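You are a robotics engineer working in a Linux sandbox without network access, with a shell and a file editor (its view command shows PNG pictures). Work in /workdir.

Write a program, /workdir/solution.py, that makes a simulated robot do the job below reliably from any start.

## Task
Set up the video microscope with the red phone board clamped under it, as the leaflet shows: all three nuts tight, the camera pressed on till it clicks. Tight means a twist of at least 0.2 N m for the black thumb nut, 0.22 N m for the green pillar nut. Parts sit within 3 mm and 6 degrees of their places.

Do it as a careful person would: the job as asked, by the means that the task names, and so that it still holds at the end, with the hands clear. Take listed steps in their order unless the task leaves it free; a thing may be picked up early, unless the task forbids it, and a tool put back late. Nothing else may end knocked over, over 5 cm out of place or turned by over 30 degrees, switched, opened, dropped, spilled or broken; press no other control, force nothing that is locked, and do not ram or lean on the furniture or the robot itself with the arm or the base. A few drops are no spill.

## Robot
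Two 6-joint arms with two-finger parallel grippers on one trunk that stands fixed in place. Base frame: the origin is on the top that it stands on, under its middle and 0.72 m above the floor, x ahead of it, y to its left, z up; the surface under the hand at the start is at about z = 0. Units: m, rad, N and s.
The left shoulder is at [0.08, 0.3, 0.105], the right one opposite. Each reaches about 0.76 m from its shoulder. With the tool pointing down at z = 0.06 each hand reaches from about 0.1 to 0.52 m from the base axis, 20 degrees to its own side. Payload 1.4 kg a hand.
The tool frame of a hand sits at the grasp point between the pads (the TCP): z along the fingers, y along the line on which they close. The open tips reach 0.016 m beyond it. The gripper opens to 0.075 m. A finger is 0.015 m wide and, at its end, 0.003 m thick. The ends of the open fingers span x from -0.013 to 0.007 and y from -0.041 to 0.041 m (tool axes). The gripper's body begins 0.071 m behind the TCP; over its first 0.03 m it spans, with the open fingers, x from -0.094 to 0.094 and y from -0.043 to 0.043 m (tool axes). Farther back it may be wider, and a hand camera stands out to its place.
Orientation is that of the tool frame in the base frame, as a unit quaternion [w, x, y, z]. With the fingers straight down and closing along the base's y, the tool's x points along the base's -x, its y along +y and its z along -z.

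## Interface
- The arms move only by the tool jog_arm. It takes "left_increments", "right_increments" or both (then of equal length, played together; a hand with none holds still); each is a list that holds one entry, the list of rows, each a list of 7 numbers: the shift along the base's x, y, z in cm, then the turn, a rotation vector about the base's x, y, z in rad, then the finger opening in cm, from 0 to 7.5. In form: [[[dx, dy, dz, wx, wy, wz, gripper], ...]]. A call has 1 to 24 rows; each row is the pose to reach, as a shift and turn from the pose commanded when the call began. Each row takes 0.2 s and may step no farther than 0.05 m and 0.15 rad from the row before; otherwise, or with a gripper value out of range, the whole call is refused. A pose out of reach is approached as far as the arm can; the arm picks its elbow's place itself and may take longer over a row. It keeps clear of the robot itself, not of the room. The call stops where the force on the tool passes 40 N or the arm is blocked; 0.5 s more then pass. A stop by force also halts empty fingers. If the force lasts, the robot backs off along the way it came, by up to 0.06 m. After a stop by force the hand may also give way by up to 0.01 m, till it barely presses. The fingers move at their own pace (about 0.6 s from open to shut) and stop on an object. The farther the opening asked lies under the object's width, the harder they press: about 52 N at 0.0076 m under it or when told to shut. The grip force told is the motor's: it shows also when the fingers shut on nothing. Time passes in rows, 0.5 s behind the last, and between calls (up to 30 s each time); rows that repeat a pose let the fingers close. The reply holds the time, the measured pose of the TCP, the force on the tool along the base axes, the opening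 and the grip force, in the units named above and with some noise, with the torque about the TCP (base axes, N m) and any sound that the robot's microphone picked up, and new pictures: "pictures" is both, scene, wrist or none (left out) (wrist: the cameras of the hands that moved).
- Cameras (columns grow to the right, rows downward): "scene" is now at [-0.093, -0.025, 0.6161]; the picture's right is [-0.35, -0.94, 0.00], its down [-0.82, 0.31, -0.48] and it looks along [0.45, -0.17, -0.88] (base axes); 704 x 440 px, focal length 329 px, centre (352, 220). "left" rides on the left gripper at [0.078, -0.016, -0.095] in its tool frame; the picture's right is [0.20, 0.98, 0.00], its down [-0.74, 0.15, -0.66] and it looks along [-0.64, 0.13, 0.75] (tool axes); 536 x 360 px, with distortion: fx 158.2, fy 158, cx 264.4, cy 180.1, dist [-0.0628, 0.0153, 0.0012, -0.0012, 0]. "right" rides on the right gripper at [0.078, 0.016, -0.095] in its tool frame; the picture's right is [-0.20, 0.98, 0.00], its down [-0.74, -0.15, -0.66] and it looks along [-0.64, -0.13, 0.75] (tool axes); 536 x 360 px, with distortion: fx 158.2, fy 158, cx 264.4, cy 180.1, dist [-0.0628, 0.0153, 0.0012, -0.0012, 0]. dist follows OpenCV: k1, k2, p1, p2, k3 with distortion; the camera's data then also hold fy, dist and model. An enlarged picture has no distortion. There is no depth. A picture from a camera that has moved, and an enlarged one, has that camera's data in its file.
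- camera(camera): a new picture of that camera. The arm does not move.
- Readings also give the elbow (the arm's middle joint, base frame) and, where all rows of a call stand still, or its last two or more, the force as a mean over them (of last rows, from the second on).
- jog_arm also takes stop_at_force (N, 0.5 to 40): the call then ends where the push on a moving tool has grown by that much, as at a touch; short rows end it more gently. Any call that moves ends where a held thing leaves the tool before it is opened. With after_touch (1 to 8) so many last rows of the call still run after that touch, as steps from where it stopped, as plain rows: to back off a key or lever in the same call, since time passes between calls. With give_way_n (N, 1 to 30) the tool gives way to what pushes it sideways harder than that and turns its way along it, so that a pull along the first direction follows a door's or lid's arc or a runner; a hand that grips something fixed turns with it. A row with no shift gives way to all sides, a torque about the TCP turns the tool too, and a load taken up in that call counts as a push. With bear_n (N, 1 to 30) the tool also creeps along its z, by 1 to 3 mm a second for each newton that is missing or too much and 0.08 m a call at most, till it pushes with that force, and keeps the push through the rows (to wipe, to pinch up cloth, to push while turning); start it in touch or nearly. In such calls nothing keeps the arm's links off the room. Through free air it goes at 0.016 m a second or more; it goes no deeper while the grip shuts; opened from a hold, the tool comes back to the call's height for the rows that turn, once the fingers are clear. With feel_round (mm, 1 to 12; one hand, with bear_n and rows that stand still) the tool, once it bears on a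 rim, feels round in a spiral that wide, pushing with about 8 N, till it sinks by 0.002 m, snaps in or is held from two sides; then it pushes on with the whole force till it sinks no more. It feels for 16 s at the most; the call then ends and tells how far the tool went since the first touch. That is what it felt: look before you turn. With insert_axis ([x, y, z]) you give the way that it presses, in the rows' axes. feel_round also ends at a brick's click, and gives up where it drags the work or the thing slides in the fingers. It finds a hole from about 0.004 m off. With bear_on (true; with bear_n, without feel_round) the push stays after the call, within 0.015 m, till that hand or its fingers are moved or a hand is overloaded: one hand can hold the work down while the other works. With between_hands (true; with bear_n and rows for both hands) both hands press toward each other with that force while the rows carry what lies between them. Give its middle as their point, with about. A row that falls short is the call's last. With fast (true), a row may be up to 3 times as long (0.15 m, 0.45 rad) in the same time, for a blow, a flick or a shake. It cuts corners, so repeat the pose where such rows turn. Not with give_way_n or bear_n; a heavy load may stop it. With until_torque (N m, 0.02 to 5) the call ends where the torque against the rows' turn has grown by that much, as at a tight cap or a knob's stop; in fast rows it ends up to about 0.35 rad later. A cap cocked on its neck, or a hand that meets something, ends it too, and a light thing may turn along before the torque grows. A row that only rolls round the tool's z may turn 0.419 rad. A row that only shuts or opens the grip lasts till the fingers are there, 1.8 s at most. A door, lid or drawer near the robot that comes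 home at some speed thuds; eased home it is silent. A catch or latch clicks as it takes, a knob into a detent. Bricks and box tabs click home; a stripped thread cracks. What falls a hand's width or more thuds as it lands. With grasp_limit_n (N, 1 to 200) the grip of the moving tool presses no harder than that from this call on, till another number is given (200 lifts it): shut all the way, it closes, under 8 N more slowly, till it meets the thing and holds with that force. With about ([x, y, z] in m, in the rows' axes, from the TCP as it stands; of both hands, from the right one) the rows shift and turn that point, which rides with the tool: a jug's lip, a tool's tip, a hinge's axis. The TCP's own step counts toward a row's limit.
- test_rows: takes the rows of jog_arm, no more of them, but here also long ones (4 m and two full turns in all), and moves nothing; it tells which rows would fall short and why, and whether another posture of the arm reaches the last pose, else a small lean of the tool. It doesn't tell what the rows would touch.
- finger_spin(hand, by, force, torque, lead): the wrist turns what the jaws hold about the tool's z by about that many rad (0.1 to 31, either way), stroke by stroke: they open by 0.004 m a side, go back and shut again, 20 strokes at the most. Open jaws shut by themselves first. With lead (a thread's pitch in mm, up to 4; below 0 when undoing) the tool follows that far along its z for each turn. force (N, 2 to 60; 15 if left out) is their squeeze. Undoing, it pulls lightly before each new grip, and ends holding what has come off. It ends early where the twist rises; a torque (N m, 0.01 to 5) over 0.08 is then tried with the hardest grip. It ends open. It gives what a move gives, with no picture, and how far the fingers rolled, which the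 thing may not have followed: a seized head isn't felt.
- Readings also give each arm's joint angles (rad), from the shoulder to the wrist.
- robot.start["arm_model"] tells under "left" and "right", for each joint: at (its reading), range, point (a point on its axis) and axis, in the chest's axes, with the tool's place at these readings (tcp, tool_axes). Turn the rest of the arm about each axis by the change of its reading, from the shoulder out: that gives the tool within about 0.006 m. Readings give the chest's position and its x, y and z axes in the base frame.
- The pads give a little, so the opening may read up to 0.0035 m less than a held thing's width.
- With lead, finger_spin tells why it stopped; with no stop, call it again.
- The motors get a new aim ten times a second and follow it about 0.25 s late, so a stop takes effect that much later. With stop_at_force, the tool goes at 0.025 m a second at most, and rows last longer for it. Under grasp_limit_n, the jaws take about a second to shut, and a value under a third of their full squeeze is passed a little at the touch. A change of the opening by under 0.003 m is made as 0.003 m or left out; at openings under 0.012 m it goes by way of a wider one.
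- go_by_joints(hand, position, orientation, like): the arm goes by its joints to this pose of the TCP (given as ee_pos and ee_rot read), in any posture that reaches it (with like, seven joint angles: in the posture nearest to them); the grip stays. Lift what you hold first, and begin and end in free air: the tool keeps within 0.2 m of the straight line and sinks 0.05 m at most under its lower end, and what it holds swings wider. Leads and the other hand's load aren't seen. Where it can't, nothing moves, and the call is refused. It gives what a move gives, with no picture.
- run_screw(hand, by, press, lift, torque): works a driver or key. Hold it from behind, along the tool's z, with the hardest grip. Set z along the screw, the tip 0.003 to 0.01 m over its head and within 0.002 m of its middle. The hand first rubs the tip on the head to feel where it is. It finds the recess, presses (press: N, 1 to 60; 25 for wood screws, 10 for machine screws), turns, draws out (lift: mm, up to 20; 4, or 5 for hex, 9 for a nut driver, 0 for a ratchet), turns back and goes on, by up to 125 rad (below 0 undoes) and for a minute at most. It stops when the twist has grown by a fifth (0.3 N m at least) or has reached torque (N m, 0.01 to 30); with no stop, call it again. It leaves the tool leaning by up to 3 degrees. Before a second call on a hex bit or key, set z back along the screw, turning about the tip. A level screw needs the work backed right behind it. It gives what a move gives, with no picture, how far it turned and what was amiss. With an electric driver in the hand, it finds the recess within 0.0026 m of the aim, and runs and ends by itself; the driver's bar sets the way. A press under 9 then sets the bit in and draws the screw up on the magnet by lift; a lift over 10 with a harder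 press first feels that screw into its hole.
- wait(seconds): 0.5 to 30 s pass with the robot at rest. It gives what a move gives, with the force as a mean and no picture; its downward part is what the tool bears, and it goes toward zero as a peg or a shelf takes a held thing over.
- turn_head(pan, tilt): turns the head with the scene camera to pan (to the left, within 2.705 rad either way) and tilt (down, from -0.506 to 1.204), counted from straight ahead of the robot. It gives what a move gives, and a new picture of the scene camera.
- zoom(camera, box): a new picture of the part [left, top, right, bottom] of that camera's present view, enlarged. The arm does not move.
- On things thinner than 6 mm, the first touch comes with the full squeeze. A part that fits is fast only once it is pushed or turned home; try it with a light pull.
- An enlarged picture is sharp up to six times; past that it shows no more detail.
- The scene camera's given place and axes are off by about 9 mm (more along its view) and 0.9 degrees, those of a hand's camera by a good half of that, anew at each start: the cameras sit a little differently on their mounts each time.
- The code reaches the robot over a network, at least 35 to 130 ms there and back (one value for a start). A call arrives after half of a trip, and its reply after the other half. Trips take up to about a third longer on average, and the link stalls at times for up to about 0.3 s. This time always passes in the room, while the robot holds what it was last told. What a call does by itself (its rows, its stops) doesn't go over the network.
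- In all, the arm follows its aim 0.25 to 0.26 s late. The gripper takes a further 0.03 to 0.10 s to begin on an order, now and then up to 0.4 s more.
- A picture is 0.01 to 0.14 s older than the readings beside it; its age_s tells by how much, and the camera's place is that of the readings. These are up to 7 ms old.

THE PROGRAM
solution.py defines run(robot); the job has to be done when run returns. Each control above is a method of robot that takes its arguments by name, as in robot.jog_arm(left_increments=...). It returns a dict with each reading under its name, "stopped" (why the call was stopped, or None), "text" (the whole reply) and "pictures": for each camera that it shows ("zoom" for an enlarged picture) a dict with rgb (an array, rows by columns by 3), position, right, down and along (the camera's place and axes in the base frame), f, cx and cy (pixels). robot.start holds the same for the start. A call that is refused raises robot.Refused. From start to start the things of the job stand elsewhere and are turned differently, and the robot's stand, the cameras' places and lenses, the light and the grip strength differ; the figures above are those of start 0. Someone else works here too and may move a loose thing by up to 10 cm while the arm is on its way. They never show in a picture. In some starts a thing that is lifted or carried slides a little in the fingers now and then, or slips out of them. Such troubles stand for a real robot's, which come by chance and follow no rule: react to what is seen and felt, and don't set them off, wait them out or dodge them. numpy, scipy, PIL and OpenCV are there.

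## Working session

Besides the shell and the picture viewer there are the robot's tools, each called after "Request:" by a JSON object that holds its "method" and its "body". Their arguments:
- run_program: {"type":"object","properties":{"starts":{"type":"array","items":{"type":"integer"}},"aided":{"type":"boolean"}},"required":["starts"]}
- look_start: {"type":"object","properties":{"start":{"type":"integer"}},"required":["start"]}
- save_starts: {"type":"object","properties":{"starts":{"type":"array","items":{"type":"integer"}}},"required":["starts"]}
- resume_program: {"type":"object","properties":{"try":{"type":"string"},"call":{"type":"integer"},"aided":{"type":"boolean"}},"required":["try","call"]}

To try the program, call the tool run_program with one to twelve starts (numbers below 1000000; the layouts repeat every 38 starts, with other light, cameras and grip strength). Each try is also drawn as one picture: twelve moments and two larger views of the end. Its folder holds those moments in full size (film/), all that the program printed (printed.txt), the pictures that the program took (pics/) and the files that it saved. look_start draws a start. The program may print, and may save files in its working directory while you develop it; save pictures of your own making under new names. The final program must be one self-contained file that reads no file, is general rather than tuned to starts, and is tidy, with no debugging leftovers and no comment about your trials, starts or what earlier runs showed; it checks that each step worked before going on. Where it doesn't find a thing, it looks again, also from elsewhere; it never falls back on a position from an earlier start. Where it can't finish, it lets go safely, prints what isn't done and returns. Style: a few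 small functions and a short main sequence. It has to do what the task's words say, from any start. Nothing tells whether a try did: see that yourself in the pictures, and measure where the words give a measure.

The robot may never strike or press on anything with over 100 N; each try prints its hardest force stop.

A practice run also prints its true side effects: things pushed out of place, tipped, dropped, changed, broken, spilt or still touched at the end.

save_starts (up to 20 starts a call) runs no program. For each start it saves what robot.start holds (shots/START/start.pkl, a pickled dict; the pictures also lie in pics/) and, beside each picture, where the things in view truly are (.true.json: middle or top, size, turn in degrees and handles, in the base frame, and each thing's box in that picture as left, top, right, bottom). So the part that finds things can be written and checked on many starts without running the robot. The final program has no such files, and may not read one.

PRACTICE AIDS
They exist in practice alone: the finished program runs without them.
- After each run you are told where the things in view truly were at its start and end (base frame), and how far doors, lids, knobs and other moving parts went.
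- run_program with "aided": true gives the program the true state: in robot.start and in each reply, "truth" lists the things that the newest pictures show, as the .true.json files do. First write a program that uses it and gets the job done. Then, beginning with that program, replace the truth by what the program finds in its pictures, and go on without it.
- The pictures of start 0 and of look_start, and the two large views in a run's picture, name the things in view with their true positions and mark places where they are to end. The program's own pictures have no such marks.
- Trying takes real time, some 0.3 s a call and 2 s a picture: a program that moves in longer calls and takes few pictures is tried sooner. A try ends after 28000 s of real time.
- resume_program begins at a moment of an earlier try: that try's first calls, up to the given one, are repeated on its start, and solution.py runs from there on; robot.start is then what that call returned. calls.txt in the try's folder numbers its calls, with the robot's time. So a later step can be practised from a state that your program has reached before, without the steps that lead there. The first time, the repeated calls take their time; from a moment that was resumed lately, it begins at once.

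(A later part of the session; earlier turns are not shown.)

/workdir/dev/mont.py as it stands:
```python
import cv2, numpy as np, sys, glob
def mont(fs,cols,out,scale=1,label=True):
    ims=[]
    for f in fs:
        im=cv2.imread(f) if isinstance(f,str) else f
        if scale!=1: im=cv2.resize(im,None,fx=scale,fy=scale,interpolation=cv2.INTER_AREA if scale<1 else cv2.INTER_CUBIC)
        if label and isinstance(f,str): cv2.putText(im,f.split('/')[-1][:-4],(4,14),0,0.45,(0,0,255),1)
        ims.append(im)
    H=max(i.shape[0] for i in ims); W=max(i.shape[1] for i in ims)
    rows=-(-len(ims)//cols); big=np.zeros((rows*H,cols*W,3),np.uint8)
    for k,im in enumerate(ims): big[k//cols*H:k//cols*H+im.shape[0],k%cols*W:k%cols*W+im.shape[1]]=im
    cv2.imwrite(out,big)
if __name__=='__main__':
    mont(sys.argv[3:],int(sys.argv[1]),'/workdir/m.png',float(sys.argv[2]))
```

```bash
cd /workdir; cat dev/src/80_survey.py
```

```text
# ---------------------------------------------------------------- getting to know the bench

SURE, DOUBTFUL = 0.42, 0.2                        # merits of a sighting


def rise(arm):
    """Takes a hand from where it starts up and back over its own foot."""
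    (x, y, _), path, T = arm.T[:3, 3], [], arm.T
    for height, tilt in ((135, 0.05), (175, 0.2), (220, 0.38), (290, 0.65)):
        start, T = T, pose((x, y, height), ry(PI - tilt))
        path += arm.along(T, start=start)
    arm.send(path)
    arm.swing(PARKED)


def mark(thing, surveys):
    for survey in surveys:
        survey.camera.recall(survey.view)
        survey.explain(thing.shape, thing.T)


def sight(bench, thing, survey):
    """The best fit of the thing in a wide view, with its merit and the way it lies."""
    survey.camera.recall(survey.view)
    finds = [(*survey.find(thing, lie, bench.scene(thing) + survey.bodies), lie, survey) for lie in thing.lies()]
    return max(finds, key=lambda find: find[0])


def sunk(bench, thing, T):
    """Whether the thing, at that pose, would be well inside another."""
    shape, level = thing.shape, np.abs(T[2, :3]) < 0.7
    inner = np.concatenate([shape.middle + (shape.points - shape.middle) * np.where(level, share, 1) for share in (0.3, 0.8)])
    return any(other.distance(apply(inv(U) @ T, inner)).min() < -0.5 for other, U in bench.scene(thing))


def repose(bench, thing, T, lie, eye):
    """Where on its line of sight a thing rests that was seen at T, and the doubt about that."""
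    way = (eye - T[:3, 3]) / (eye - T[:3, 3])[2]
    level = levelled(pose(way * (lie[2, 3] - T[2, 3])) @ T, lie)
    aslant = norm(gap(level, T)[3:]) > 0.1
    if not (thing.dropped and (aslant or sunk(bench, thing, level))):
        return level, ON_TABLE
    T = pose(-way * apply(T, thing.shape.corners)[:, 2].min()) @ T if aslant else level
    while sunk(bench, thing, T):
        T = pose(way / 2) @ T
    return T, spread((25, 25, 1.5), (0.05, 0.05, 0.2))


def adopt(bench, thing, fit, lie, survey):
    """Takes the thing to be where the fit says; if it is new, it and its holder are entered in the first surveys."""
    survey.camera.recall(survey.view)
    thing.put(None, *repose(bench, thing, fit.T, lie, survey.view.T[:3, 3]))
    thing.found = bench.learn(survey.camera, thing, fit)
    if not thing.mapped:
        for other in bench.surveys:
            other.camera.recall(other.view)
            if other is not survey and survey in bench.surveys:
                bench.see(other.view, other.camera, thing, least=0.6)
        thing.mapped = True
        mark(thing, bench.surveys)
        if thing.rest:
            holder = bench.add(Thing(bench.belief, 'holder', HOLDER if thing.shape is MONITOR else BLOCK, 2))
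            holder.put(thing, lifted(thing.T, -thing.rest), spread(0.5, 0.005))
            holder.attach(None)
            holder.found = True
            mark(holder, bench.surveys)


def survey_table(bench):
    """Looks for the stand and all parts, the coloured and the large ones first, and maps what else stands about."""
    bench.surveys = [Survey(bench.head, bench.head.mosaic(pan, TABLE_GRID), bench.robot_bodies()) for pan in (0.5, -0.6)]
    for thing in sorted(bench.things, key=lambda t: (t is not bench.stand, np.ptp(t.shape.solids[0].colour) < 60, -t.shape.radius)):
        merit, *find = max((sight(bench, thing, survey) for survey in bench.surveys), key=lambda find: find[0])
        if merit > SURE:
            adopt(bench, thing, *find)
    bench.clutter = Clutter(bench.surveys)


def see_fingers(bench, arm):
    """Learns how the hand's camera sits from a picture of the fingers."""
    jaws = bench.jaws
    jaws.shape = fingers(round(arm.width, 1))
    jaws.put(arm, arm.T, spread(0.1, 0.001))
    return bench.see(arm.camera.zoom(jaws.corners[jaws.shape.corners[:, 2] > -50]), arm.camera, jaws, least=0.35, others=[])


def outlooks(bench, arm, point, cost=norm, beside=(PARKED,)):
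    """Joint angles, all in free air, at which the hand's camera has the point before it, sorted by a cost of the way from there to the camera."""
    choices = []
    for q in bench.chance.uniform((-1.7, -0.7, 0.6, -0.2, -0.9, -1.2), (1.7, 1.0, 2.2, 1.4, 0.9, 1.2), (12000, 6)):
        T = fk(arm.hand, q)
        eye = T @ arm.camera.local
        x, y, z = apply(inv(eye), point)
        if 110 < T[2, 3] < 260 + 0.7 * point[2] and T[2, 2] < -0.4 and abs(x) < 0.7 * z and abs(y) < 0.45 * z and arm.nimble(q):
            choices.append((cost(eye[:3, 3] - point), q))
    choices = (q for _, q in sorted(choices, key=lambda choice: choice[0]))
    return list(islice((q for q in choices if bench.clearance(arm, [q], WIDE_OPEN, beside=beside)[0] > 36), 40))


def calibrate(bench):
    """Learns where the hands and cameras truly are, from unlike views of the stand and of the fingers."""
    bench.look(bench.head, [bench.stand])
    for arm in bench.arms:
        see_fingers(bench, arm)
        choices, visited = outlooks(bench, arm, bench.stand.middle), []
        for _ in choices[:4]:
            visited.append(max(choices, key=lambda q: min((norm(q - other) for other in visited), default=0)))
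            bench.travel(arm, visited[-1])
            bench.look(arm.camera, [bench.stand])
            see_fingers(bench, arm)
    bench.clutter = Clutter(bench.surveys)


def peer(bench, interest):
    """A hand's view of the patch of table that is of most interest; what it shows is of no more interest after."""
    near = np.linalg.norm(TABLE_GRID[interest > 0, None] - TABLE_GRID[interest > 0], axis=2) < 70
    rows = np.flatnonzero(interest)[near[np.argmax(near @ interest[interest > 0])]]
    points, options = TABLE_GRID[rows] + 5 * UP, []
    for arm in bench.arms:
        for q in outlooks(bench, arm, points.mean(0)):
            shown = in_sight(arm, q, points, bench.scene() + arm.bodies(q)[:1])
            options.append((shown @ interest[rows] / (300 + norm(fk(arm.hand, q)[:3, 3] - points.mean(0))), arm, q, shown))
    interest[rows] /= 2
    if options:
        _, arm, q, shown = max(options, key=lambda option: option[0])
        interest[rows[shown]] = 0
        bench.travel(arm, q, WIDE_OPEN)
        yield Survey(arm.camera, arm.camera.zoom(points, 50), bench.robot_bodies())


def wide_views(bench, place, interest):
    """Ever more views of the table: round that place, then all over, then into the places that stay of interest."""
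    head, way = bench.head, place - bench.head.T[:3, 3]
    near = TABLE_GRID[np.linalg.norm((TABLE_GRID - place)[:, :2], axis=1) < 150]
    for arm in bench.arms:
        if len(near) and arm.T[2, 3] < 300:
            yield Survey(arm.camera, arm.camera.zoom(near), bench.robot_bodies())
        bench.park(arm)
    for pan, points in ((math.atan2(way[1], way[0]), near), (0.7, TABLE_GRID), (-0.8, TABLE_GRID)):
        yield Survey(head, head.mosaic(pan, points), bench.robot_bodies())
    for _ in range(10):
        if interest.any():
            yield from peer(bench, interest)


def clues(thing, survey, merit, fit):
    """How much each point of the table is worth a closer look: where the thing may show, or something else of its size does."""
    places, areas = survey.blots()
    hints = [(place, math.exp(-math.log(area / thing.shape.radius ** 2 / 1.7) ** 2)) for place, area in zip(places, areas)]
    hints += [(apply(fit.T, thing.shape.middle), 4 * merit)] if merit > DOUBTFUL else []
    return np.max([weight * (np.linalg.norm((TABLE_GRID - place)[:, :2], axis=1) < 30) for place, weight in hints + [(0, 0)]], 0)


def search(bench, thing):
    """Searches for a thing that was hidden, moved or dropped. What is hidden or doubtful gets a closer look."""
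    place = thing.middle if thing.mapped else np.mean([other.middle for other in bench.things if other.found] or TABLE_GRID, 0)
    nearness = 1 / (1 + (np.linalg.norm((TABLE_GRID - place)[:, :2], axis=1) / (120 if thing.mapped else 400)) ** 2)
    nearness *= (bench.clutter.distance(TABLE_GRID + 100 * UP) > 15) & (TABLE_GRID[:, 0] > 0)
    vacant = np.min([shape.distance(apply(inv(T), TABLE_GRID + 3 * UP)) for shape, T in bench.scene() + bench.robot_bodies()], 0) > 8
    interest, hinted = nearness * vacant, np.zeros(len(TABLE_GRID))
    for survey in wide_views(bench, place, interest):
        for other in bench.things:
            if other.found:
                mark(other, [survey])
        merit, fit, lie, _ = sight(bench, thing, survey)
        if merit > SURE:
            adopt(bench, thing, fit, lie, survey)
            bench.clutter = Clutter(bench.surveys)
            return True
        if survey.camera is bench.head:
            pixels = survey.view.project(TABLE_GRID)
            hinted = np.maximum(hinted, 8 * nearness * clues(thing, survey, merit, fit))
            interest[:] = np.maximum(interest * (~survey.view.inside(pixels) | survey.lookup(survey.covered | survey.robot, pixels)), hinted)
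    return False


def find_again(bench, thing):
    """Searches twice at the most, the second time as for a thing that has fallen."""
    for _ in range(2):
        if search(bench, thing):
            return
        if thing.mapped:
            thing.lose()
    raise Hopeless(f'the {thing.name} is not to be found')
```

```bash
cd /workdir; grep -hE "LAID|FORCED|RESULT|=====|TROUBLE|attend|in hand" runs/042_start14/dbg.txt | cut -c1-200; echo; grep -hE "LAID|FORCED|RESULT|=====|TROUBLE|attend|in hand" runs/042_start8/dbg.txt | cut -c1-200 | head -20
```

```text
[54 96s] ===== teal cradle right pinch 0 tilt 0 drop 0 sweep 0 cost 0.7  from [157.  74.  -0.] cpu 0
[65 116s] in hand (-0.6 0.0 0.7 | -0.3 -0.9 -0.0)
[67 134s] attend 428 mm 20 deg
[94 162s] RESULT teal cradle False (-1.9 0.1 1.5 | 0.1 3.8 -1.0) TRUE [16. 27.]
[111 195s] RESULT teal cradle False (-0.1 -0.4 0.3 | -0.1 3.7 -1.1) TRUE [16. 27.]
[122 213s] RESULT teal cradle True (-0.2 -0.3 -0.3 | 0.2 0.2 -0.1) TRUE [16. 23.]
[122 213s] ===== red phone board left pinch 0 tilt 10 drop 0 sweep 0 cost 0.9  from [377. 110.   8.] cpu 0
[137 241s] in hand (-0.0 -0.1 0.5 | -0.2 0.6 0.2)
[138 249s] attend 436 mm 62 deg
[160 268s] LAID 13 (-0.0 0.4 2.7 | 0.2 -0.2 -0.0)
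[161 271s] FORCED [ 1.72 -1.83 -0.07]
[170 282s] RESULT red phone board False (1.6 -2.7 2.1 | -1.1 -4.4 -0.2) TRUE [21. 29.]
[187 314s] RESULT red phone board False (1.4 -0.5 1.6 | -0.8 -4.4 -0.7) TRUE [21. 28.]
[202 342s] RESULT red phone board False (0.9 -0.2 1.8 | -0.4 -3.6 -0.8) TRUE [21. 26.]
[216 368s] RESULT red phone board False (0.8 -0.2 1.7 | -0.3 -3.6 -0.7) TRUE [21. 26.]
[216 368s] TROUBLE the red phone board does not sit right; trying again in ['deliver']
[220 369s] RESULT red phone board False (0.8 -0.2 1.7 | -0.3 -3.6 -0.7) TRUE [21. 26.]
[220 369s] ===== red phone board right pinch 0 tilt 0 drop 0 sweep 0 cost 1.0  from [276. -85.  23.] cpu 0
[229 388s] TROUBLE the fingers did not shut on the red phone board; trying again in ['fetch', 'take_hold']
[236 397s] RESULT red phone board True (-0.4 -0.1 -0.1 | 0.0 -0.7 -0.2) TRUE [21. 24.]
[236 397s] ===== red phone board right pinch 0 tilt 0 drop 0 sweep 0 cost 1.0  from [274. -85.  21.] cpu 0
[245 411s] in hand (0.3 0.3 0.3 | 0.3 -0.7 -0.0)
[247 419s] attend 443 mm 24 deg
[305 468s] LAID 45 (-2.1 1.0 6.5 | -0.9 0.5 -0.1)
[306 472s] FORCED [-0.01  1.31 -1.21]
[317 483s] RESULT red phone board False (1.5 0.6 1.9 | 0.3 -5.5 -0.3) TRUE [21. 26.]
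[332 514s] RESULT red phone board False (2.0 0.4 1.3 | 0.1 -4.1 -0.4) TRUE [21. 26.]
[344 538s] RESULT red phone board False (1.6 0.4 1.7 | 0.3 -3.9 -0.3) TRUE [21. 26.]
[356 561s] RESULT red phone board False (1.5 0.4 1.7 | 0.2 -3.9 -0.3) TRUE [21. 26.]
[356 561s] TROUBLE the red phone board does not sit right; trying again in ['deliver']
[360 563s] RESULT red phone board False (1.6 0.4 1.7 | 0.2 -3.9 -0.3) TRUE [21. 26.]
[360 563s] ===== red phone board left pinch 0 tilt 10 drop 0 sweep 0 cost 1.0  from [276. -85.  23.] cpu 0
[369 585s] TROUBLE the fingers did not shut on the red phone board; trying again in ['fetch', 'take_hold']
[373 586s] RESULT red phone board True (0.2 -0.1 0.2 | 0.8 -0.9 0.1) TRUE [21. 24.]
[373 586s] ===== red phone board left pinch 0 tilt 10 drop 0 sweep 0 cost 1.0  from [275. -85.  22.] cpu 0
[384 602s] in hand (0.3 -0.1 1.1 | -0.2 -0.2 0.0)
[386 610s] attend 414 mm 29 deg
[425 638s] LAID 26 (0.1 -0.3 2.9 | -0.1 -0.0 0.3)
[426 643s] FORCED [ 3.22 -0.64  0.03]
[437 654s] RESULT red phone board False (3.3 -0.4 1.8 | -0.3 -4.2 -0.5) TRUE [21. 28.]
[454 688s] RESULT red phone board False (2.6 -0.1 2.1 | -0.5 -3.9 -0.9) TRUE [21. 26.]
[468 714s] RESULT red phone board False (2.5 -0.1 1.9 | -0.4 -3.9 -0.7) TRUE [21. 26.]
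[482 740s] RESULT red phone board False (2.4 -0.1 1.9 | -0.5 -3.9 -0.7) TRUE [21. 26.]
[482 740s] TROUBLE the red phone board does not sit right; trying again in ['deliver']
[486 742s] RESULT red phone board False (2.4 -0.1 1.9 | -0.6 -3.9 -0.7) TRUE [21. 26.]
[486 742s] ===== red phone board right pinch 0 tilt 0 drop 0 sweep 0 cost 1.0  from [277. -86.  23.] cpu 0
[493 758s] TROUBLE the fingers did not shut on the red phone board; trying again in ['fetch', 'take_hold']
[497 759s] RESULT red phone board True (-0.5 0.6 -0.4 | -2.2 -1.4 -0.9) TRUE [21. 24.]
[497 759s] ===== red phone board right pinch 0 tilt 10 drop 0 sweep 0 cost 1.2  from [275. -85.  21.] cpu 0
[503 769s] TROUBLE the fingers did not shut on the red phone board; trying again in ['fetch', 'take_hold']
[507 771s] RESULT red phone board True (-1.0 1.0 0.6 | 0.4 -1.1 0.5) TRUE [21. 24.]

[56 97s] ===== teal cradle right pinch 0 tilt 10 drop 0 sweep 0 cost 1.4  from [435. -14.   0.] cpu 0
[67 119s] in hand (0.4 0.1 0.8 | -0.3 -0.4 0.0)
[70 138s] attend 352 mm 25 deg
[92 156s] RESULT teal cradle True (0.4 -0.0 -0.3 | 0.2 -0.5 0.1) TRUE [16. 23.]
[92 156s] ===== red phone board left pinch 0 tilt 20 drop 0 sweep 0 cost 1.0  from [340. 115.   8.] cpu 0
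[104 177s] in hand (-0.9 -0.1 -0.0 | -0.3 -0.3 0.1)
[105 182s] attend 446 mm 61 deg
[122 199s] LAID 7 (0.2 0.2 2.7 | 0.0 0.1 0.2)
[123 202s] FORCED [-0.34 -0.79 -0.32]
[129 206s] RESULT red phone board True (-0.1 -0.2 0.6 | -0.5 -0.8 0.2) TRUE [21. 25.]
[129 206s] ===== red phone board left pinch 0 tilt 10 drop 0 sweep 0 cost 1.0  from [277. -80.  22.] cpu 0
[139 224s] TROUBLE the fingers did not shut on the red phone board; trying again in ['fetch', 'take_hold']
[143 226s] RESULT red phone board True (-1.2 -0.1 1.1 | -0.2 -0.3 -0.4) TRUE [21. 24.]
[143 226s] ===== red phone board right pinch 0 tilt 0 drop 0 sweep 0 cost 0.9  from [276. -80.  22.] cpu 0
[154 252s] TROUBLE the fingers did not shut on the red phone board; trying again in ['fetch', 'take_hold']
[161 261s] RESULT red phone board False (0.5 3.5 1.5 | -0.3 -0.3 -2.1) TRUE [20. 24.]
[161 261s] ===== red phone board left pinch 0 tilt 10 drop 0 sweep 0 cost 1.1  from [277. -76.  23.] cpu 0
[170 281s] TROUBLE the fingers did not shut on the red phone board; trying again in ['fetch', 'take_hold']
[177 291s] RESULT red phone board False (0.9 2.8 1.8 | -0.2 -0.4 -2.4) TRUE [20. 24.]
[177 291s] ===== red phone board right pinch 0 tilt 20 drop 0 sweep 0 cost 1.2  from [278. -77.  23.] cpu 0
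```

```bash
cd /workdir; cat dev/src/15_models.py; cat dev/exp/dbg.py
```

```text
# ---------------------------------------------------------------- the kit

WHITE, BLACK, STEEL, GREY = (228, 230, 230), (62, 62, 68), (185, 188, 194), (118, 125, 145)
TEAL, RED, GOLD, ORANGE = (60, 160, 175), (160, 65, 65), (215, 185, 90), (210, 110, 55)
GREEN, BLUE, YELLOW, BRIGHT = (40, 140, 72), (30, 72, 158), (235, 215, 95), (250, 255, 255)
PILLAR_X, PILLAR_TOP, STUD_Y, STUD_TOP = 83.0, 199.0, 66.0, 46.5


def corner_guides(inner, outer, start, z0, z1, colour):
    """The four L-shaped guides round a seat."""
    legs = (inner[0], outer[0], start[1], outer[1]), (start[0], outer[0], inner[1], outer[1])
    return [Solid(rect(sx * x0, sx * x1, sy * y0, sy * y1), z0, z1, colour, fillet=0.3)
            for sx in (1, -1) for sy in (1, -1) for x0, x1, y0, y1 in legs]


def pin(radius, x, y, z0, z1):
    return Solid(disc(radius, x, y), z0, z1, STEEL, edges=False)


def sleeve(height, colour):
    return Solid(square(30, 2), 0, height, colour, holes=[(square(20.5), 0)], fillet=0.1)


def nut(radius, hub, bore, colour):
    return Shape([Solid(disc(radius), 5, 15, colour, holes=[(disc(bore), 0)], fillet=0.6), Solid(disc(hub), 0, 5, colour, fillet=0.4)])


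def stand_shape():
    """Its origin is on the table under the middle of the board's seat, and x points at the pillar."""
    solids = [Solid(rect(-55, 105, -100, 100, 10), 0, 16, WHITE, fillet=1.5),
              *corner_guides((29.2, 52.7), (31.5, 55.5), (16.5, 40.5), 16, 20.6, BLACK),
              Solid(square(20, 0, PILLAR_X), 16, 172, (235, 238, 242), metal=True),
              Solid(square(20, 0, PILLAR_X), 172, 177, (200, 203, 210), top=square(14, 0, PILLAR_X), edges=False),
              pin(4, PILLAR_X, 0, 177, PILLAR_TOP)]
    for side in (1, -1):
        solids += [Solid(rect(-10, 10, 57.1 * side, 90 * side), 16, 22.6, BLACK, fillet=0.3),
                   pin(3, 0, STUD_Y * side, 22.6, STUD_TOP), pin(2.5, 0, 83 * side, 22.6, 30)]
    return Shape(solids)


STAND = stand_shape()
CRADLE = Shape([Solid(rect(-28, 28, -52, 52, 3), 0, 5, TEAL, fillet=0.3),
                *corner_guides((20.25, 46.2), (23.4, 49.4), (13.3, 39.2), 5, 7, TEAL)])
BOARD = Shape([Solid(rect(-19.9, 19.9, -46, 46, 1.5), 0, 1.7, RED, fillet=0.2), Solid(rect(-14.3, 15.1, 11.7, 35.5), 1.7, 2.6, STEEL),
               Solid(rect(2.5, 15.2, -12.3, 6.6), 1.7, 2.6, STEEL), Solid(rect(-12.8, 1.4, -30.4, -15.9), 1.7, 2.2, BLACK)])
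CLAMP = Shape([Solid(rect(-10, 10, -25, 24), 0, 8, GOLD, holes=[(disc(3.6), 0), (disc(3, 0, 17), 0)], fillet=0.3)])
THUMB_NUT, PILLAR_NUT = nut(13.1, 6, 3.3, BLACK), nut(17.1, 7.7, 4.3, GREEN)
LONG_SPACER, SHORT_SPACER = Shape([sleeve(55, BLACK)]), Shape([sleeve(20, ORANGE)])
WASHER = Shape([Solid(disc(16), 0, 5, (195, 198, 208), holes=[(disc(4.6), 0)], fillet=0.3)])
LAMP = Shape([sleeve(22, WHITE), Solid(rect(-56, -15, -8, 8), 0, 12, WHITE, fillet=0.8),
              Solid(disc(29, -PILLAR_X), 0, 16, WHITE, holes=[(disc(18.9, -PILLAR_X), 0)], fillet=0.5),
              Solid(disc(26.9, -PILLAR_X), 16, 16.2, YELLOW, holes=[(disc(20.9, -PILLAR_X), 16)])])
FOCUS_ARM = Shape([sleeve(40, GREY), Solid(rect(-42, -15, -13, 13), 0, 40, GREY, fillet=1.5),
                   Solid(rect(-60, -42, -9, 9), 0, 18, GREY, fillet=0.5),
                   Solid(disc(26, -PILLAR_X), 0, 18, GREY, holes=[(disc(18.4, -PILLAR_X), 0)], fillet=0.1),
                   Solid(disc(12), -25, 25, BLACK, at=pose((-29, 0, 22), rx(PI / 2)))])
BRACKET = Shape([sleeve(24, BLACK), Solid(rect(-8, 8, -26, -15), 0, 24, BLACK, fillet=0.5),
                 Solid(rect(-10.4, 10.4, -143, -26), 0, 24, BLACK, holes=[(rect(-7.6, 7.6, -140, -28.6), 5)], fillet=0.3)])
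LENS = Shape([Solid(disc(18), 0, 35, BLACK), Solid(disc(22), 35, 66.8, BLACK), Solid(disc(22), 66.8, 69.4, BRIGHT),
              Solid(disc(22), 69.4, 75.5, BLACK, fillet=0.3), Solid(disc(12.4), 75.5, 84, BLACK),
              Solid(disc(12.4), 84, 86, STEEL, top=disc(9.7)), Solid(disc(9), 86, 86.1, (45, 55, 125))])
CAMERA = Shape([Solid(disc(22), 0, 26.1, BLUE), Solid(disc(22), 26.1, 27.6, BRIGHT), Solid(disc(22), 27.6, 36, BLUE),
                Solid(disc(22), 36, 40, BLUE, top=disc(19)), Solid(disc(12), 40, 40.1, (80, 80, 88))])
MONITOR = Shape([Solid(rect(-7, 7, -55, 55), 0, 78, WHITE, fillet=2, metal=True),
                 Solid(rect(23.9, 73.7, -48.8, 48.8), 7, 7.2, (55, 65, 62), at=pose(R=ry(-PI / 2)))])
BLOCK = Shape([Solid(rect(-13, 13, -42, 42, 3), 0, 8, BLACK, fillet=0.5)])
HOLDER = Shape([Solid(rect(-18, 18, -40, 40, 2), 0, 4, BLACK, fillet=0.4),
                *[Solid(rect(7.7 * side, 11 * side, -35, 35), 4, 17, BLACK, fillet=0.4) for side in (1, -1)]])


# ---------------------------------------------------------------- the robot's own shape

FINGER = np.array([[-62, -95, 3.5, 30], [-45, -59.5, 3, 21.9], [-10.9, -27.8, 0.4, 7.8], [16, -5.3, 0, 3.2]])
FINGER_EDGE, TIP = 7.0, 16.0        # FINGER's rows: z, least x, inner and outer face; its other edge is straight


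@lru_cache(maxsize=64)
def fingers(opening, grown=0.0):
    """The two fingers in the tool frame."""
    solids = []
    for side in (1, -1):
        levels = [rect(x - grown, FINGER_EDGE + grown, side * (opening / 2 + inner), side * (opening / 2 + outer + grown))
                  for _, x, inner, outer in FINGER]
        solids += [Solid(levels[k], FINGER[k, 0], FINGER[k + 1, 0] + grown * (k == 2), (50, 50, 54), top=levels[k + 1],
                         fillet=0.8, edges=k > 0 and not grown) for k in range(3)]
    return Shape(solids)


def bar(radius, z0, z1, x=0.0, y=0.0, at=None):
    return Solid(square(2 * radius, radius / 2) + (x, y), z0, z1, BLACK, at=at, edges=False)


PALM = Shape([Solid(rect(-99, 9, -48, 48), -112, -60, BLACK, edges=False), bar(33, -170, -112, -44), bar(44, -255, -165, -44),
              Solid(rect(9, 100, -28, 28), -122, -97, BLACK, edges=False)])
UPPER_LINK, FORE_LINK = Shape([bar(36, -32, 190), bar(50, 190, 305)]), Shape([bar(36, -25, 285, -55)])
FOOT = Shape([bar(40, 0, 135), Solid(rect(-37, 37, -101, 101), 0, 8, BLACK, edges=False)])
FOOT_ZONE, COLUMN_ZONE = Zone((0, -68, 42), (0, 68, 42), 42), Zone((0, 0, 60), (0, 0, 100), 58)    # the robot keeps out of these
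MAST = Shape([bar(54, 0, 15), bar(38, 15, 70), bar(24, 50, 560, at=pose(R=ry(-0.31)))]), pose((14, 0, 0))


@lru_cache(maxsize=64)
def hand_balls(opening, camera_y):
    """Balls (x, y, z, radius) that fill the gripper and its camera, in the tool frame."""
    balls = []
    for z in (14.4, 9, 2, -6, -15, -25, -37, -50):
        x, inner, outer = (np.interp(z, FINGER[:, 0], FINGER[:, k]) for k in (1, 2, 3))
        r = (outer - inner) / 2
        balls += [(u, side * (opening / 2 + inner + r), z, r) for side in (1, -1)
                  for u in np.linspace(x + r, FINGER_EDGE - r, 3 if z > 0 else 5)]
    balls += [(x, y, -77, 15) for x in np.linspace(-82, -8, 5) for y in (-30, -10, 10, 30)]
    balls += [(x, side * (opening / 2 + 16), -64, 12) for x in (-83, -44, -5) for side in (1, -1)]
    balls += [(-44, 0, -112, 32), (-44, 0, -145, 32), (-82, 0, -102, 14), (-44, 0, -180, 44)]
    return np.array(balls + [(79, camera_y, -97, 13), (92, camera_y, -117, 13), (58, camera_y / 2, -110, 14), (26, 0, -110, 14)])


# ---- development instrumentation
import re, pickle, time, base64, zlib, traceback, sys
np.set_printoptions(precision=2,suppress=True,linewidth=200)
class D: fits=[]; calls=0; log=open('dbg.txt','w'); n=0; pics=True; truth={}; t=0; bench=None; last=None
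def L(*a): D.log.write(f'[{D.calls} {D.t:.0f}s] '+' '.join(map(str,a))+'\n'); D.log.flush()
class Spy:
    def __init__(s,r): s.__dict__['r']=r
    def __getattr__(s,k):
        f=getattr(s.r,k)
        if not callable(f) or k=='Refused': return f
        def g(**kw):
            o=f(**kw); D.calls+=1; D.t=o.get('time',D.t)
            if k!='zoom': D.last=o
            if D.t>globals().get('LIMIT',3000): raise RuntimeError('time limit')
            for t in o.get('truth',[]):
                c=1000*np.array(t['centre']); old=D.truth.setdefault(t['name'],[])
                if old and min(norm(c-u) for u in old)>12 and not any(a.held and key_of(a.held)==TRUTH.get(t['name'],[0])[0] for a in (D.bench.arms if D.bench else [])): L('MOVED',t['name'],c.round(),t['foot_top_z'])
                if not old or min(norm(c-u) for u in old)>12: old.append(c)
            if k!='zoom':
                odd=[l for l in o['text'].split('\n') if l.strip() and not re.match(r'(left|right)_(ee_pos|ee_rot|ft_force|torque|width|grasp_force|joint angles|elbow|mean force)|chest|head|time|stops so far|truth|taken|(left|right) joints allow',l)]
                if odd: L('TEXT',k,odd)
            return o
        return g
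def overlay(view,items,others=()):
    im=np.clip(view.rgb,0,255).astype('u1')[:,:,::-1].copy()
    for k,(shape,T) in enumerate(items):
        e=Edges(view,shape,T,[it for j,it in enumerate(items) if j!=k]+list(others))
        if len(e.local)==0: continue
        px,off,w=e.peaks(T,5); good=(w*np.exp(-0.5*(off/1.3)**2)).max(1)>0.3
        for u,g in zip(px,good): cv2.circle(im,(int(round(u[0])),int(round(u[1]))),1,(0,255,0) if g else (0,0,255),-1)
    return im
def fmt(g): return '('+' '.join(f'{v:.1f}' for v in g[:3])+' | '+' '.join(f'{math.degrees(v):.1f}' for v in g[3:])+')'
_locate=locate
def locate(view,shape,T,cov,others):
    f=_locate(view,shape,T,cov,others); D.fits.append((f,T,cov,others)); del D.fits[:-2]; return f
_see=Bench.see
_learn=Bench.learn
def learn(self,camera,thing,fit): D.used=fit; return _learn(self,camera,thing,fit)
Bench.learn=learn
def see(self,view,camera,thing,*a,**k):
    D.fits=[]; D.used=None
    ok=_see(self,view,camera,thing,*a,**k); far=len(D.fits)>1 and D.used is D.fits[1][0]; f,T,cov,others=D.fits[far]; D.n+=1
    if far: L(f'FAR #{D.n}',camera.name[0],thing.name,f'{D.fits[0][0].score:.2f}/{D.fits[0][0].count} -> {f.score:.2f}/{f.count}',fmt(gap(T,f.T)))
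    L(f'see#{D.n} {camera.name[0]} {thing.name}: {"ok" if ok else "NO"} sc {f.score:.2f} n {f.count} moved',fmt(gap(T,f.T)),'sd',fmt(np.sqrt(np.diag(cov))),f'px/mm {view.scale(thing.middle):.1f}')
    if ok and camera.name and thing.name!='fingers' and view.rgb.shape[1]<1000:
        nm=lambda sh: next((k for k,v in SHAPES.items() if v is sh),None) or ('fingers',sh.solids[0].corners[:,1].min()*2-6,1.5)
        with open('obs.pkl','ab') as fo: pickle.dump(dict(n=D.n,name=thing.name,shape=nm(thing.shape),cam=camera.name,jpg=cv2.imencode('.jpg',np.clip(view.rgb,0,255).astype('u1'),[1,95])[1],f=view.f,centre=view.centre,C=view.T,T=f.T,cov=cov,others=[(nm(sh),U) for sh,U in others]),fo)
    if D.pics:
        im=overlay(view,[(thing.shape,f.T)],others); cv2.putText(im,f'{D.n} {thing.name} {f.score:.2f}',(4,16),0,0.55,(255,0,255),2); cv2.imwrite(f's{D.n:04d}.jpg',im,[1,85])
    return ok
Bench.see=see
_find=Survey.find
def find(self,*a,**k):
    m,f=_find(self,*a,**k); L(f'  find merit {m:.2f}',f.T[:3,3].round() if f else None); return m,f
Survey.find=find
TRUTH={'teal board cradle':('cradle',90,(0,0)),'red phone board':('board',90,(0,0)),'gold board clamp':('clamp',-90,(0,-0.5)),'black thumb nut':('thumb',0,(0,0)),'green pillar nut':('green',0,(0,0)),
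'thick silver washer':('washer',0,(0,0)),'long black spacer':('long',0,(0,0)),'short orange spacer':('orange',0,(0,0)),'white ring lamp':('lamp',90,(-48.5,0)),'grey focus arm':('focus',90,(-47,0)),
'black monitor bracket':('bracket',90,(0,-64)),'black zoom lens':('lens',0,(0,0)),'blue microscope camera':('camera',0,(0,0)),'small white monitor':('monitor',90,(0,0))}
def truth_pose(t):
    n,dy,m=TRUTH[t['name']]; R=rz(math.radians(t['yaw']+dy)); p=1000*np.array(t['centre'],float); p[2]=1000*t['foot_top_z'][0]
    return n,pose(p-R@[m[0],m[1],0],R)
def key_of(p): return next((k for k in ('holder','cradle','board','clamp','thumb','green','washer','long','orange','lamp','focus','bracket','lens','camera','monitor') if k in p.name),'')
def compare(bench,things):
    tr=[truth_pose(t) for t in bench.robot.camera(camera='scene').get('truth',[]) if t['name'] in TRUTH]
    for p in things:
        c=[T for n,T in tr if n==key_of(p)]
        if c:
            T=min(c,key=lambda T:norm(T[:3,3]-p.T[:3,3])); e=gap(T,p.T); s=2*PI/p.symmetry; e[5]=(yaw_of(p.T)-yaw_of(T)+s/2)%s-s/2; e[3:5]=0
            L('TRUTH',p.name,'at',T[:3,3].round(),'err',fmt(e))
SHAPES={k:v for k,v in globals().items() if isinstance(v,Shape)}
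def save(name,state):
    import io
    class P(pickle.Pickler):
        def persistent_id(s,o):
            if isinstance(o,Spy): return 'robot'
            if isinstance(o,Shape): return next((k for k,v in SHAPES.items() if v is o),'STAND')
            if isinstance(o,dict) and hasattr(o.get('rgb'),'shape'): return ('lens',{k:(v if k!='rgb' else v.shape) for k,v in o.items()})
            if isinstance(o,Survey): return ('none',)
            if isinstance(o,Clutter): return ('clutter',o.height.astype('u1'))
            if type(o).__module__==Bench.__module__ and False: return None
            if isinstance(o,type) and o.__module__==Bench.__module__: return ('class',o.__name__)
    f=io.BytesIO(); P(f,2).dump(state); open(f'ck_{name}_{D.calls}.z','wb').write(zlib.compress(f.getvalue())); L('CHECKPOINT',name,D.calls)
def restore(robot,blob):
    import io
    cache={}
    class U(pickle.Unpickler):
        def persistent_load(s,i):
            if i=='robot': return robot
            if isinstance(i,str): return SHAPES[i]
            if i[0]=='none': return None
            if i[0]=='class': return globals()[i[1]]
            if i[0]=='lens': return dict(i[1],rgb=np.zeros(i[1]['rgb'],'u1'))
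            c=Clutter.__new__(Clutter); c.set_heights(i[1].astype(int)); return c
    bench,stand,parts=U(io.BytesIO(zlib.decompress(base64.b64decode(blob)))).load()
    class B:
        belief=Belief(); things=[]
        def add(s,t): s.things.append(t); return t
    b=B(); b.stand=b.add(Thing(b.belief,'stand',STAND)); bench.stand=stand
    for t in bench.things: t.__dict__.setdefault('seated',False); t.__dict__.setdefault('dropped',False)
    bench.arms[1].other,bench.arms[0].other=bench.arms
    add_kit(b); bench.plan=None
    for a in bench.arms: a.foot=pose((60,300*SIDE[a.hand],0))
    for p,n in zip(parts,b.things[1:]):
        host=p.seat.host; p.pinches=n.pinches; p.failed=[]; p.seat=replace(n.seat,host=host)
        for k,v in n.__dict__.items(): p.__dict__.setdefault(k,v)
    bench.surveys=[]; keep=bench.clutter; Clutter.__init__=lambda s,_: s.set_heights(keep.height)
    return bench,stand,parts
def errs(bench):
    for a in bench.arms: L(a.hand,'joint err mrad',(a.errors[:6]*1000).round(),'sd',(1000*np.sqrt(np.diag(bench.belief.P)[a.slot][:6])).round(),'cam',a.camera.local[:3,3])
    L('head',fmt(gap(np.eye(4),bench.head.local)))

_read=Arm.read
def read(s,r):
    _read(s,r); s.force=np.array(r.get(s.hand+'_mean force',r[s.hand+'_ft_force'])); s.torque=np.array(r[s.hand+'_torque']); s.squeeze=r[s.hand+'_grasp_force']
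Arm.read=read
_settle=Arm.settle
def settle(self,T,*a,**k):
    n=D.calls; r=_settle(self,T,*a,**k); L('  settle',self.hand[0],D.calls-n,'calls, miss',fmt(gap(T,self.T)),'F',self.force,'sag',(1000*self.sag).round() if self.sag.any() else ''); return r
Arm.settle=settle
_grip=Arm.grip
def grip(self,*a,**k):
    _grip(self,*a,**k); L('  grip',a,f'width {self.width:.1f} squeeze {self.squeeze}')
Arm.grip=grip
def plan_str(part,pl): return f"{pl.arm.hand} pinch {part.pinches.index(pl.pinch)} tilt {math.degrees(math.asin(-pl.grasp[2,0])):.0f}{'s%.0f'%math.degrees(pl.skew) if pl.skew else ''} drop {pl.drop:.0f} sweep {math.degrees(pl.sweep):.0f} cost {pl.cost:.1f}"
def snap(bench,name,pts,cam=None):
    v=(cam or bench.head).zoom(pts,15); cv2.imwrite(name+'.jpg',np.clip(v.rgb,0,255).astype('u1')[:,:,::-1])
_Survey=Survey.__init__; VIEWS=[]
def _init(s,camera,view,bodies):
    _Survey(s,camera,view,bodies); b=D.bench
    if b is None or not hasattr(b.robot,'camera'): return
    VIEWS.append(dict(cam=camera.name,rgb=cv2.imencode('.jpg',np.clip(view.rgb,0,255).astype('u1')[:,:,::-1],[1,97])[1],f=view.f,centre=view.centre,T=view.told,q=[a.q for a in b.arms],truth=b.robot.camera(camera=camera.name).get('truth',[])))
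    pickle.dump(VIEWS,open('views.pkl','wb'))
Survey.__init__=_init
L('WALL',time.strftime('%H:%M:%S'))
```

```bash
cd /workdir; awk -F'[][ ]' '$2>=60 && $2<=96' runs/042_start14/dbg.txt | cut -c1-190; grep -h "grip (0" runs/042_start{8,14}/dbg.txt | head -30
```

```text
[60 109s] see#37 r teal cradle: ok sc 0.90 n 357 moved (-1.0 0.1 -0.2 | 0.2 0.0 -0.0) sd (1.5 1.4 0.9 | 0.3 0.3 1.2) px/mm 2.6
[61 112s]   settle r 1 calls, miss (-0.6 -0.2 0.1 | -0.0 0.1 0.1) F [-0.7 -0.8 -0.2] sag 
[62 115s]   grip (0, 9) width 54.6 squeeze 9.6
[64 116s] see#38 r teal cradle: ok sc 0.92 n 360 moved (0.6 -0.2 -1.4 | 0.3 -1.1 0.1) sd (0.7 0.2 1.0 | 0.4 1.1 0.4) px/mm 2.6
[65 116s] see#39 s teal cradle: ok sc 0.58 n 128 moved (-0.3 2.8 1.2 | 0.6 0.4 -0.2) sd (1.6 1.5 1.2 | 0.4 0.4 0.6) px/mm 2.8
[65 116s] in hand (-0.6 0.0 0.7 | -0.3 -0.9 -0.0)
[67 134s] attend 428 mm 20 deg
[68 134s] see#40 l stand: ok sc 0.95 n 367 moved (-1.1 3.2 -1.5 | -0.0 -0.2 -0.0) sd (5.3 3.3 4.7 | 0.6 0.9 0.6) px/mm 1.1
[69 134s] see#41 s stand: ok sc 0.95 n 335 moved (0.0 0.1 0.1 | 0.1 -0.1 -0.1) sd (0.3 0.2 0.4 | 0.2 0.2 0.2) px/mm 1.5
[70 134s] see#42 r teal cradle: ok sc 0.91 n 355 moved (0.1 0.2 -0.3 | 0.1 0.2 0.0) sd (0.2 0.4 0.7 | 0.8 0.4 0.3) px/mm 2.6
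[71 134s] see#43 r stand: ok sc 0.90 n 382 moved (-0.6 -1.3 -3.4 | 0.1 -0.0 -0.0) sd (3.3 3.7 2.4 | 0.7 0.7 0.7) px/mm 3.5
[71 134s] see#44 r teal cradle: ok sc 0.92 n 355 moved (0.1 0.1 -0.1 | -0.0 0.1 0.0) sd (0.2 0.2 0.4 | 0.3 0.3 0.2) px/mm 2.6
[72 134s] see#45 l stand: ok sc 0.91 n 513 moved (-0.1 0.8 0.6 | -0.2 -0.1 -0.0) sd (0.3 0.7 0.3 | 0.2 0.2 0.2) px/mm 2.3
[72 134s] see#46 l teal cradle: ok sc 0.64 n 282 moved (0.3 -1.0 0.7 | -1.3 -0.5 -0.3) sd (0.3 0.5 0.4 | 0.3 0.3 0.3) px/mm 2.2
[73 134s] see#47 s stand: ok sc 0.95 n 364 moved (-0.1 -0.0 0.4 | 0.2 -0.3 -0.1) sd (0.3 0.2 0.4 | 0.2 0.2 0.2) px/mm 2.5
[73 134s] see#48 s teal cradle: ok sc 0.81 n 248 moved (-0.7 7.0 2.0 | 0.4 1.2 -0.1) sd (0.4 1.7 0.6 | 0.3 0.3 0.3) px/mm 2.4
[75 141s]   settle r 2 calls, miss (0.5 0.1 -0.5 | 0.1 -0.1 -0.0) F [-0.8 -0.6 -1.3] sag [ 0. -1. -4.  2.  1. -1.]
[76 141s] see#49 l stand: ok sc 0.94 n 356 moved (0.3 0.0 0.1 | -0.2 0.0 -0.0) sd (0.2 0.5 0.2 | 0.2 0.2 0.2) px/mm 1.1
[77 141s] see#50 s stand: ok sc 0.95 n 319 moved (0.0 0.1 0.0 | 0.0 -0.2 -0.1) sd (0.3 0.2 0.4 | 0.2 0.2 0.2) px/mm 1.5
[78 141s] see#51 r teal cradle: ok sc 0.86 n 355 moved (-0.2 -0.0 0.2 | -0.2 0.1 -0.0) sd (0.2 0.4 0.6 | 0.8 0.3 0.3) px/mm 2.6
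[79 141s] see#52 r stand: ok sc 0.88 n 415 moved (-0.2 -0.7 0.1 | -0.7 0.6 -0.3) sd (1.6 1.3 2.1 | 0.5 0.4 0.4) px/mm 4.0
[79 141s] see#53 r teal cradle: ok sc 0.84 n 356 moved (-0.1 -0.1 0.1 | -0.1 -0.0 -0.0) sd (0.2 0.2 0.3 | 0.3 0.3 0.2) px/mm 2.6
[80 141s] see#54 l stand: ok sc 0.90 n 502 moved (0.1 0.4 0.3 | -0.1 -0.1 0.0) sd (0.2 0.4 0.2 | 0.2 0.2 0.2) px/mm 2.3
[80 141s] see#55 l teal cradle: ok sc 0.63 n 263 moved (-0.0 -0.5 0.4 | -0.5 -1.0 -0.1) sd (0.2 0.4 0.4 | 0.3 0.3 0.3) px/mm 2.2
[81 141s] see#56 s stand: ok sc 0.94 n 327 moved (0.1 -0.1 0.1 | 0.2 -0.2 0.0) sd (0.2 0.2 0.4 | 0.2 0.2 0.2) px/mm 2.6
[81 141s] see#57 s teal cradle: ok sc 0.62 n 242 moved (-0.8 2.6 0.4 | -0.5 0.7 0.8) sd (0.4 1.6 0.7 | 0.3 0.3 0.3) px/mm 2.4
[83 150s] WIGGLE cradle ros (-0.7 -0.2 0.6 | -0.1 0.2 0.1) level 4.5 rest 0.0 F [-0.5  0.6  1.1]
[83 150s]    SLIDE 0 drop 0
[85 153s]   grip (64,) width 63.6 squeeze 0.0
[87 154s] see#58 r stand: ok sc 0.90 n 353 moved (0.4 -3.3 -2.9 | -1.9 -0.2 0.5) sd (2.0 1.4 2.3 | 0.5 0.5 0.4) px/mm 1.8
[87 154s] see#59 r teal cradle: ok sc 0.89 n 141 moved (-2.7 -1.7 5.4 | -0.4 -1.9 -1.6) sd (2.1 2.1 2.8 | 3.1 3.1 3.1) px/mm 1.2
[88 154s] see#60 l stand: ok sc 0.92 n 377 moved (0.5 0.1 0.2 | -0.1 0.0 -0.0) sd (0.2 0.3 0.2 | 0.2 0.2 0.2) px/mm 1.1
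[88 154s] see#61 l teal cradle: ok sc 0.90 n 126 moved (1.1 1.5 -3.3 | 0.4 5.5 0.1) sd (0.3 0.5 1.0 | 0.5 0.9 0.3) px/mm 1.1
[89 154s] see#62 s stand: ok sc 0.96 n 375 moved (0.0 0.1 0.0 | 0.1 -0.2 -0.1) sd (0.2 0.1 0.3 | 0.2 0.2 0.2) px/mm 1.5
[89 154s] see#63 s teal cradle: ok sc 0.96 n 166 moved (-0.4 0.7 0.1 | -0.1 -0.3 0.2) sd (0.3 1.5 0.7 | 0.3 0.4 0.3) px/mm 1.4
[92 162s] see#64 l stand: ok sc 0.89 n 439 moved (0.5 -0.0 0.2 | -0.0 0.1 -0.0) sd (0.2 0.3 0.2 | 0.2 0.2 0.2) px/mm 1.1
[92 162s] see#65 l teal cradle: ok sc 0.92 n 118 moved (-1.4 -0.0 0.9 | -1.0 1.1 -1.0) sd (0.7 0.8 1.2 | 1.2 1.2 1.2) px/mm 1.1
[93 162s] see#66 s stand: ok sc 0.93 n 684 moved (0.1 -0.1 -0.1 | 0.1 -0.0 -0.1) sd (0.2 0.1 0.3 | 0.2 0.2 0.2) px/mm 1.5
[93 162s] see#67 s teal cradle: ok sc 0.93 n 197 moved (-0.2 0.2 0.1 | 0.4 1.6 -0.3) sd (0.3 0.7 0.4 | 0.3 0.4 0.3) px/mm 1.4
[94 162s] RESULT teal cradle False (-1.9 0.1 1.5 | 0.1 3.8 -1.0) TRUE [16. 27.]
[64 117s]   grip (0, 9) width 55.0 squeeze 5.5
[101 175s]   grip (0, 200) width 39.0 squeeze 54.0
[139 224s]   grip (0, 200) width 0.0 squeeze 41.7
[154 252s]   grip (0, 200) width 0.0 squeeze 42.1
[170 281s]   grip (0, 200) width 0.0 squeeze 41.2
[183 304s]   grip (0, 200) width 11.5 squeeze 53.6
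[198 332s]   grip (0, 200) width 0.0 squeeze 38.2
[211 356s]   grip (0, 200) width 0.0 squeeze 32.6
[237 402s]   grip (0, 200) width 11.5 squeeze 54.2
[257 440s]   grip (0, 200) width 11.5 squeeze 54.1
[272 467s]   grip (0, 200) width 11.5 squeeze 53.7
[62 115s]   grip (0, 9) width 54.6 squeeze 9.6
[97 170s]   grip (0.0,) width 0.0 squeeze 45.2
[134 240s]   grip (0, 200) width 39.2 squeeze 58.6
[172 285s]   grip (0.0,) width 0.0 squeeze 29.1
[229 388s]   grip (0, 200) width 11.8 squeeze 59.3
[242 410s]   grip (0, 200) width 38.6 squeeze 59.5
[320 491s]   grip (0.0,) width 0.0 squeeze 45.9
[369 585s]   grip (0, 200) width 0.0 squeeze 42.9
[381 601s]   grip (0, 200) width 38.6 squeeze 59.3
[440 662s]   grip (0.0,) width 0.0 squeeze 45.2
[493 758s]   grip (0, 200) width 0.0 squeeze 45.5
[503 769s]   grip (0, 200) width 0.0 squeeze 45.4
```

```bash
cd /workdir; for r in 040 041; do python3 dev/sum.py $r | grep -oE "(cradl|board)[^|]{0,120}" | cut -c1-160; done
```

```text
cradl@52 l0t20 far#35l(-1.5 -11.3 5.6 ) !57 the teal cradle is not where it was in [fetch] 
cradl@57 l0t20 far#39s(-4.6 11.2 0.8 ) far#42l(0.1 -10.1 -0.6 ) ok taps2 
board@90 r0t-10s14 moved:board !101 the fingers did not shut on the red phone board in [fetch, take_hold] 
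board@102 l0t10s-14 !109 the red phone board is not where it was in [fetch] SEARCH red phone board FOUND red phone board [370
board as it lies SKIP red phone board  
cradl@53 l0t10 far#36l(-6.7 -3.4 1.5 ) ok  
board l0t10 
cradl l0t20 
board@86 r0t-10s14 ok tamp ok 
cradl@54 r0t0 !66 there is no clear way for the arm in [deliver, carry, travel, swing, find] 
cradl@77 r0t0 far#46s(-0.8 -5.4 0.7 ) far#49r(-0.1 -0.5 -1.9 ) ok 
board@105 l0t10 ok tamp ok (0.7 -0.4 1.4) ok (0.7 -0.4 1.3) ok (0.7 -0.4 1.3) ok (0.7 -0.4 1.3) 
cradl@52 l0t20 !58 the teal cradle is not where it was in [fetch] SEARCH teal cradle FOUND teal cradle [465. -74.   0.] views
cradl@61 r0t10 ok taps6  
board l0t10 
board moved:lamp moved:monit moved:thumb 
board moved:lamp moved:focus moved:lens moved:washe moved:thumb moved:camer !785 The left arm was held up: stopped in row 6 (
board !1009 the long spacer is not to be found in [find_again, find_again] SEARCH long spacer !1072 the long spacer is not to
cradl@55 l0t45 STOP  
cradl l0t0  
board l0t0 
cradl l0t0 
board@85 l0t0 ok tamp ok 
cradl l0t0  
board l0t10 
cradl r0t20 
board@94 l0t10 BAD (0.7 -2.0 1.1) TRUE [21. 26.] tamp BAD (0.7 -1.8 0.9) TRUE [21. 26.] BAD (0.3 -2.0 1.1) TRUE [21. 26.] !17
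board does not sit right in [deliver] BAD (0.2 -2.0 1.2) TRUE [21. 26.]  
board r0t10  
cradl@56 r0t20s14 STOP  
cradl r0t0 
board@111 r0t0 BAD (4.0 0.1 0.2) TRUE [21. 27.] tamp BAD (4.7 1.0 1.3) TRUE [21. 27.] far#128l(4.8 1.1 1.4 ) BAD (4.8 0.9 1.3
board does not sit right in [deliver] far#132l(4.9 0.9 1.2 ) far#136l(4.8 0.9 1.2 ) BAD (4.8 0.8 1.2) TRUE [21. 27.] !202 no 
board as it lies SKIP red phone board  
cradl@55 r0t0 far#45s(2.6 7.0 0.3 ) !76 a pose was out of reach in [deliver, carry, settle, settle, glide, send, send] 
cradl@88 r0t20 far#61s(1.9 4.4 -1.0 ) BAD (1.0 3.1 1.2) TRUE [16. 27.] tamp BAD (0.3 3.1 2.4) TRUE [16. 27.] BAD (0.7 2.9 1.5
cradle does not sit right in [deliver] BAD (0.7 2.8 1.5) TRUE [16. 27.] 
cradl@171 l0t20 !179 a pose was out of reach in [fetch, settle, settle, glide, send, send] BAD (1.1 2.7 0.5) TRUE [16. 27.]  
cradl r0t-20 
board@221 r0t0 !261 The right arm was held up: a pose was out of reach in [swing, swing, send, send] !265 the right arm does 
cradl@56 r0t0 far#47s(-1.0 3.2 -2.4 ) ok  
board r0t0 
cradl r0t10 
board@92 l0t20 BAD (0.0 -0.3 1.2) TRUE [21. 25.] tamp ok 
cradl@54 l0t20 heard69:thud !70 the teal cradle slipped out of the fingers in [deliver, carry, travel, swing, swing, send, se
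cradle FOUND teal cradle [430. -25.   9.] up 0.99 views 1  
cradl l0t20  
board l0t10 
cradl l0t10  
board r0t10  
cradl l0t0  
board l0t0 
board moved:MOVED far#310l(-15.8 -15.3 -2.0 ) !536 the left thumb nut slipped out of the fingers in [deliver, screw_down, sen
```

```bash
cd /workdir; python3 dev/mont.py 3 0.75 runs/042_start14/s00{52,53,55,57,59,63}.jpg; cat runs/042_start14/calls.txt | sed -n 80,87p | cut -c1-200
```

```text
80 142.3 s zoom
81 142.6 s zoom
82 145.3 s jog_arm
83 150.5 s jog_arm
84 151.3 s jog_arm
85 152.8 s jog_arm
86 154.4 s jog_arm
87 154.5 s zoom
```

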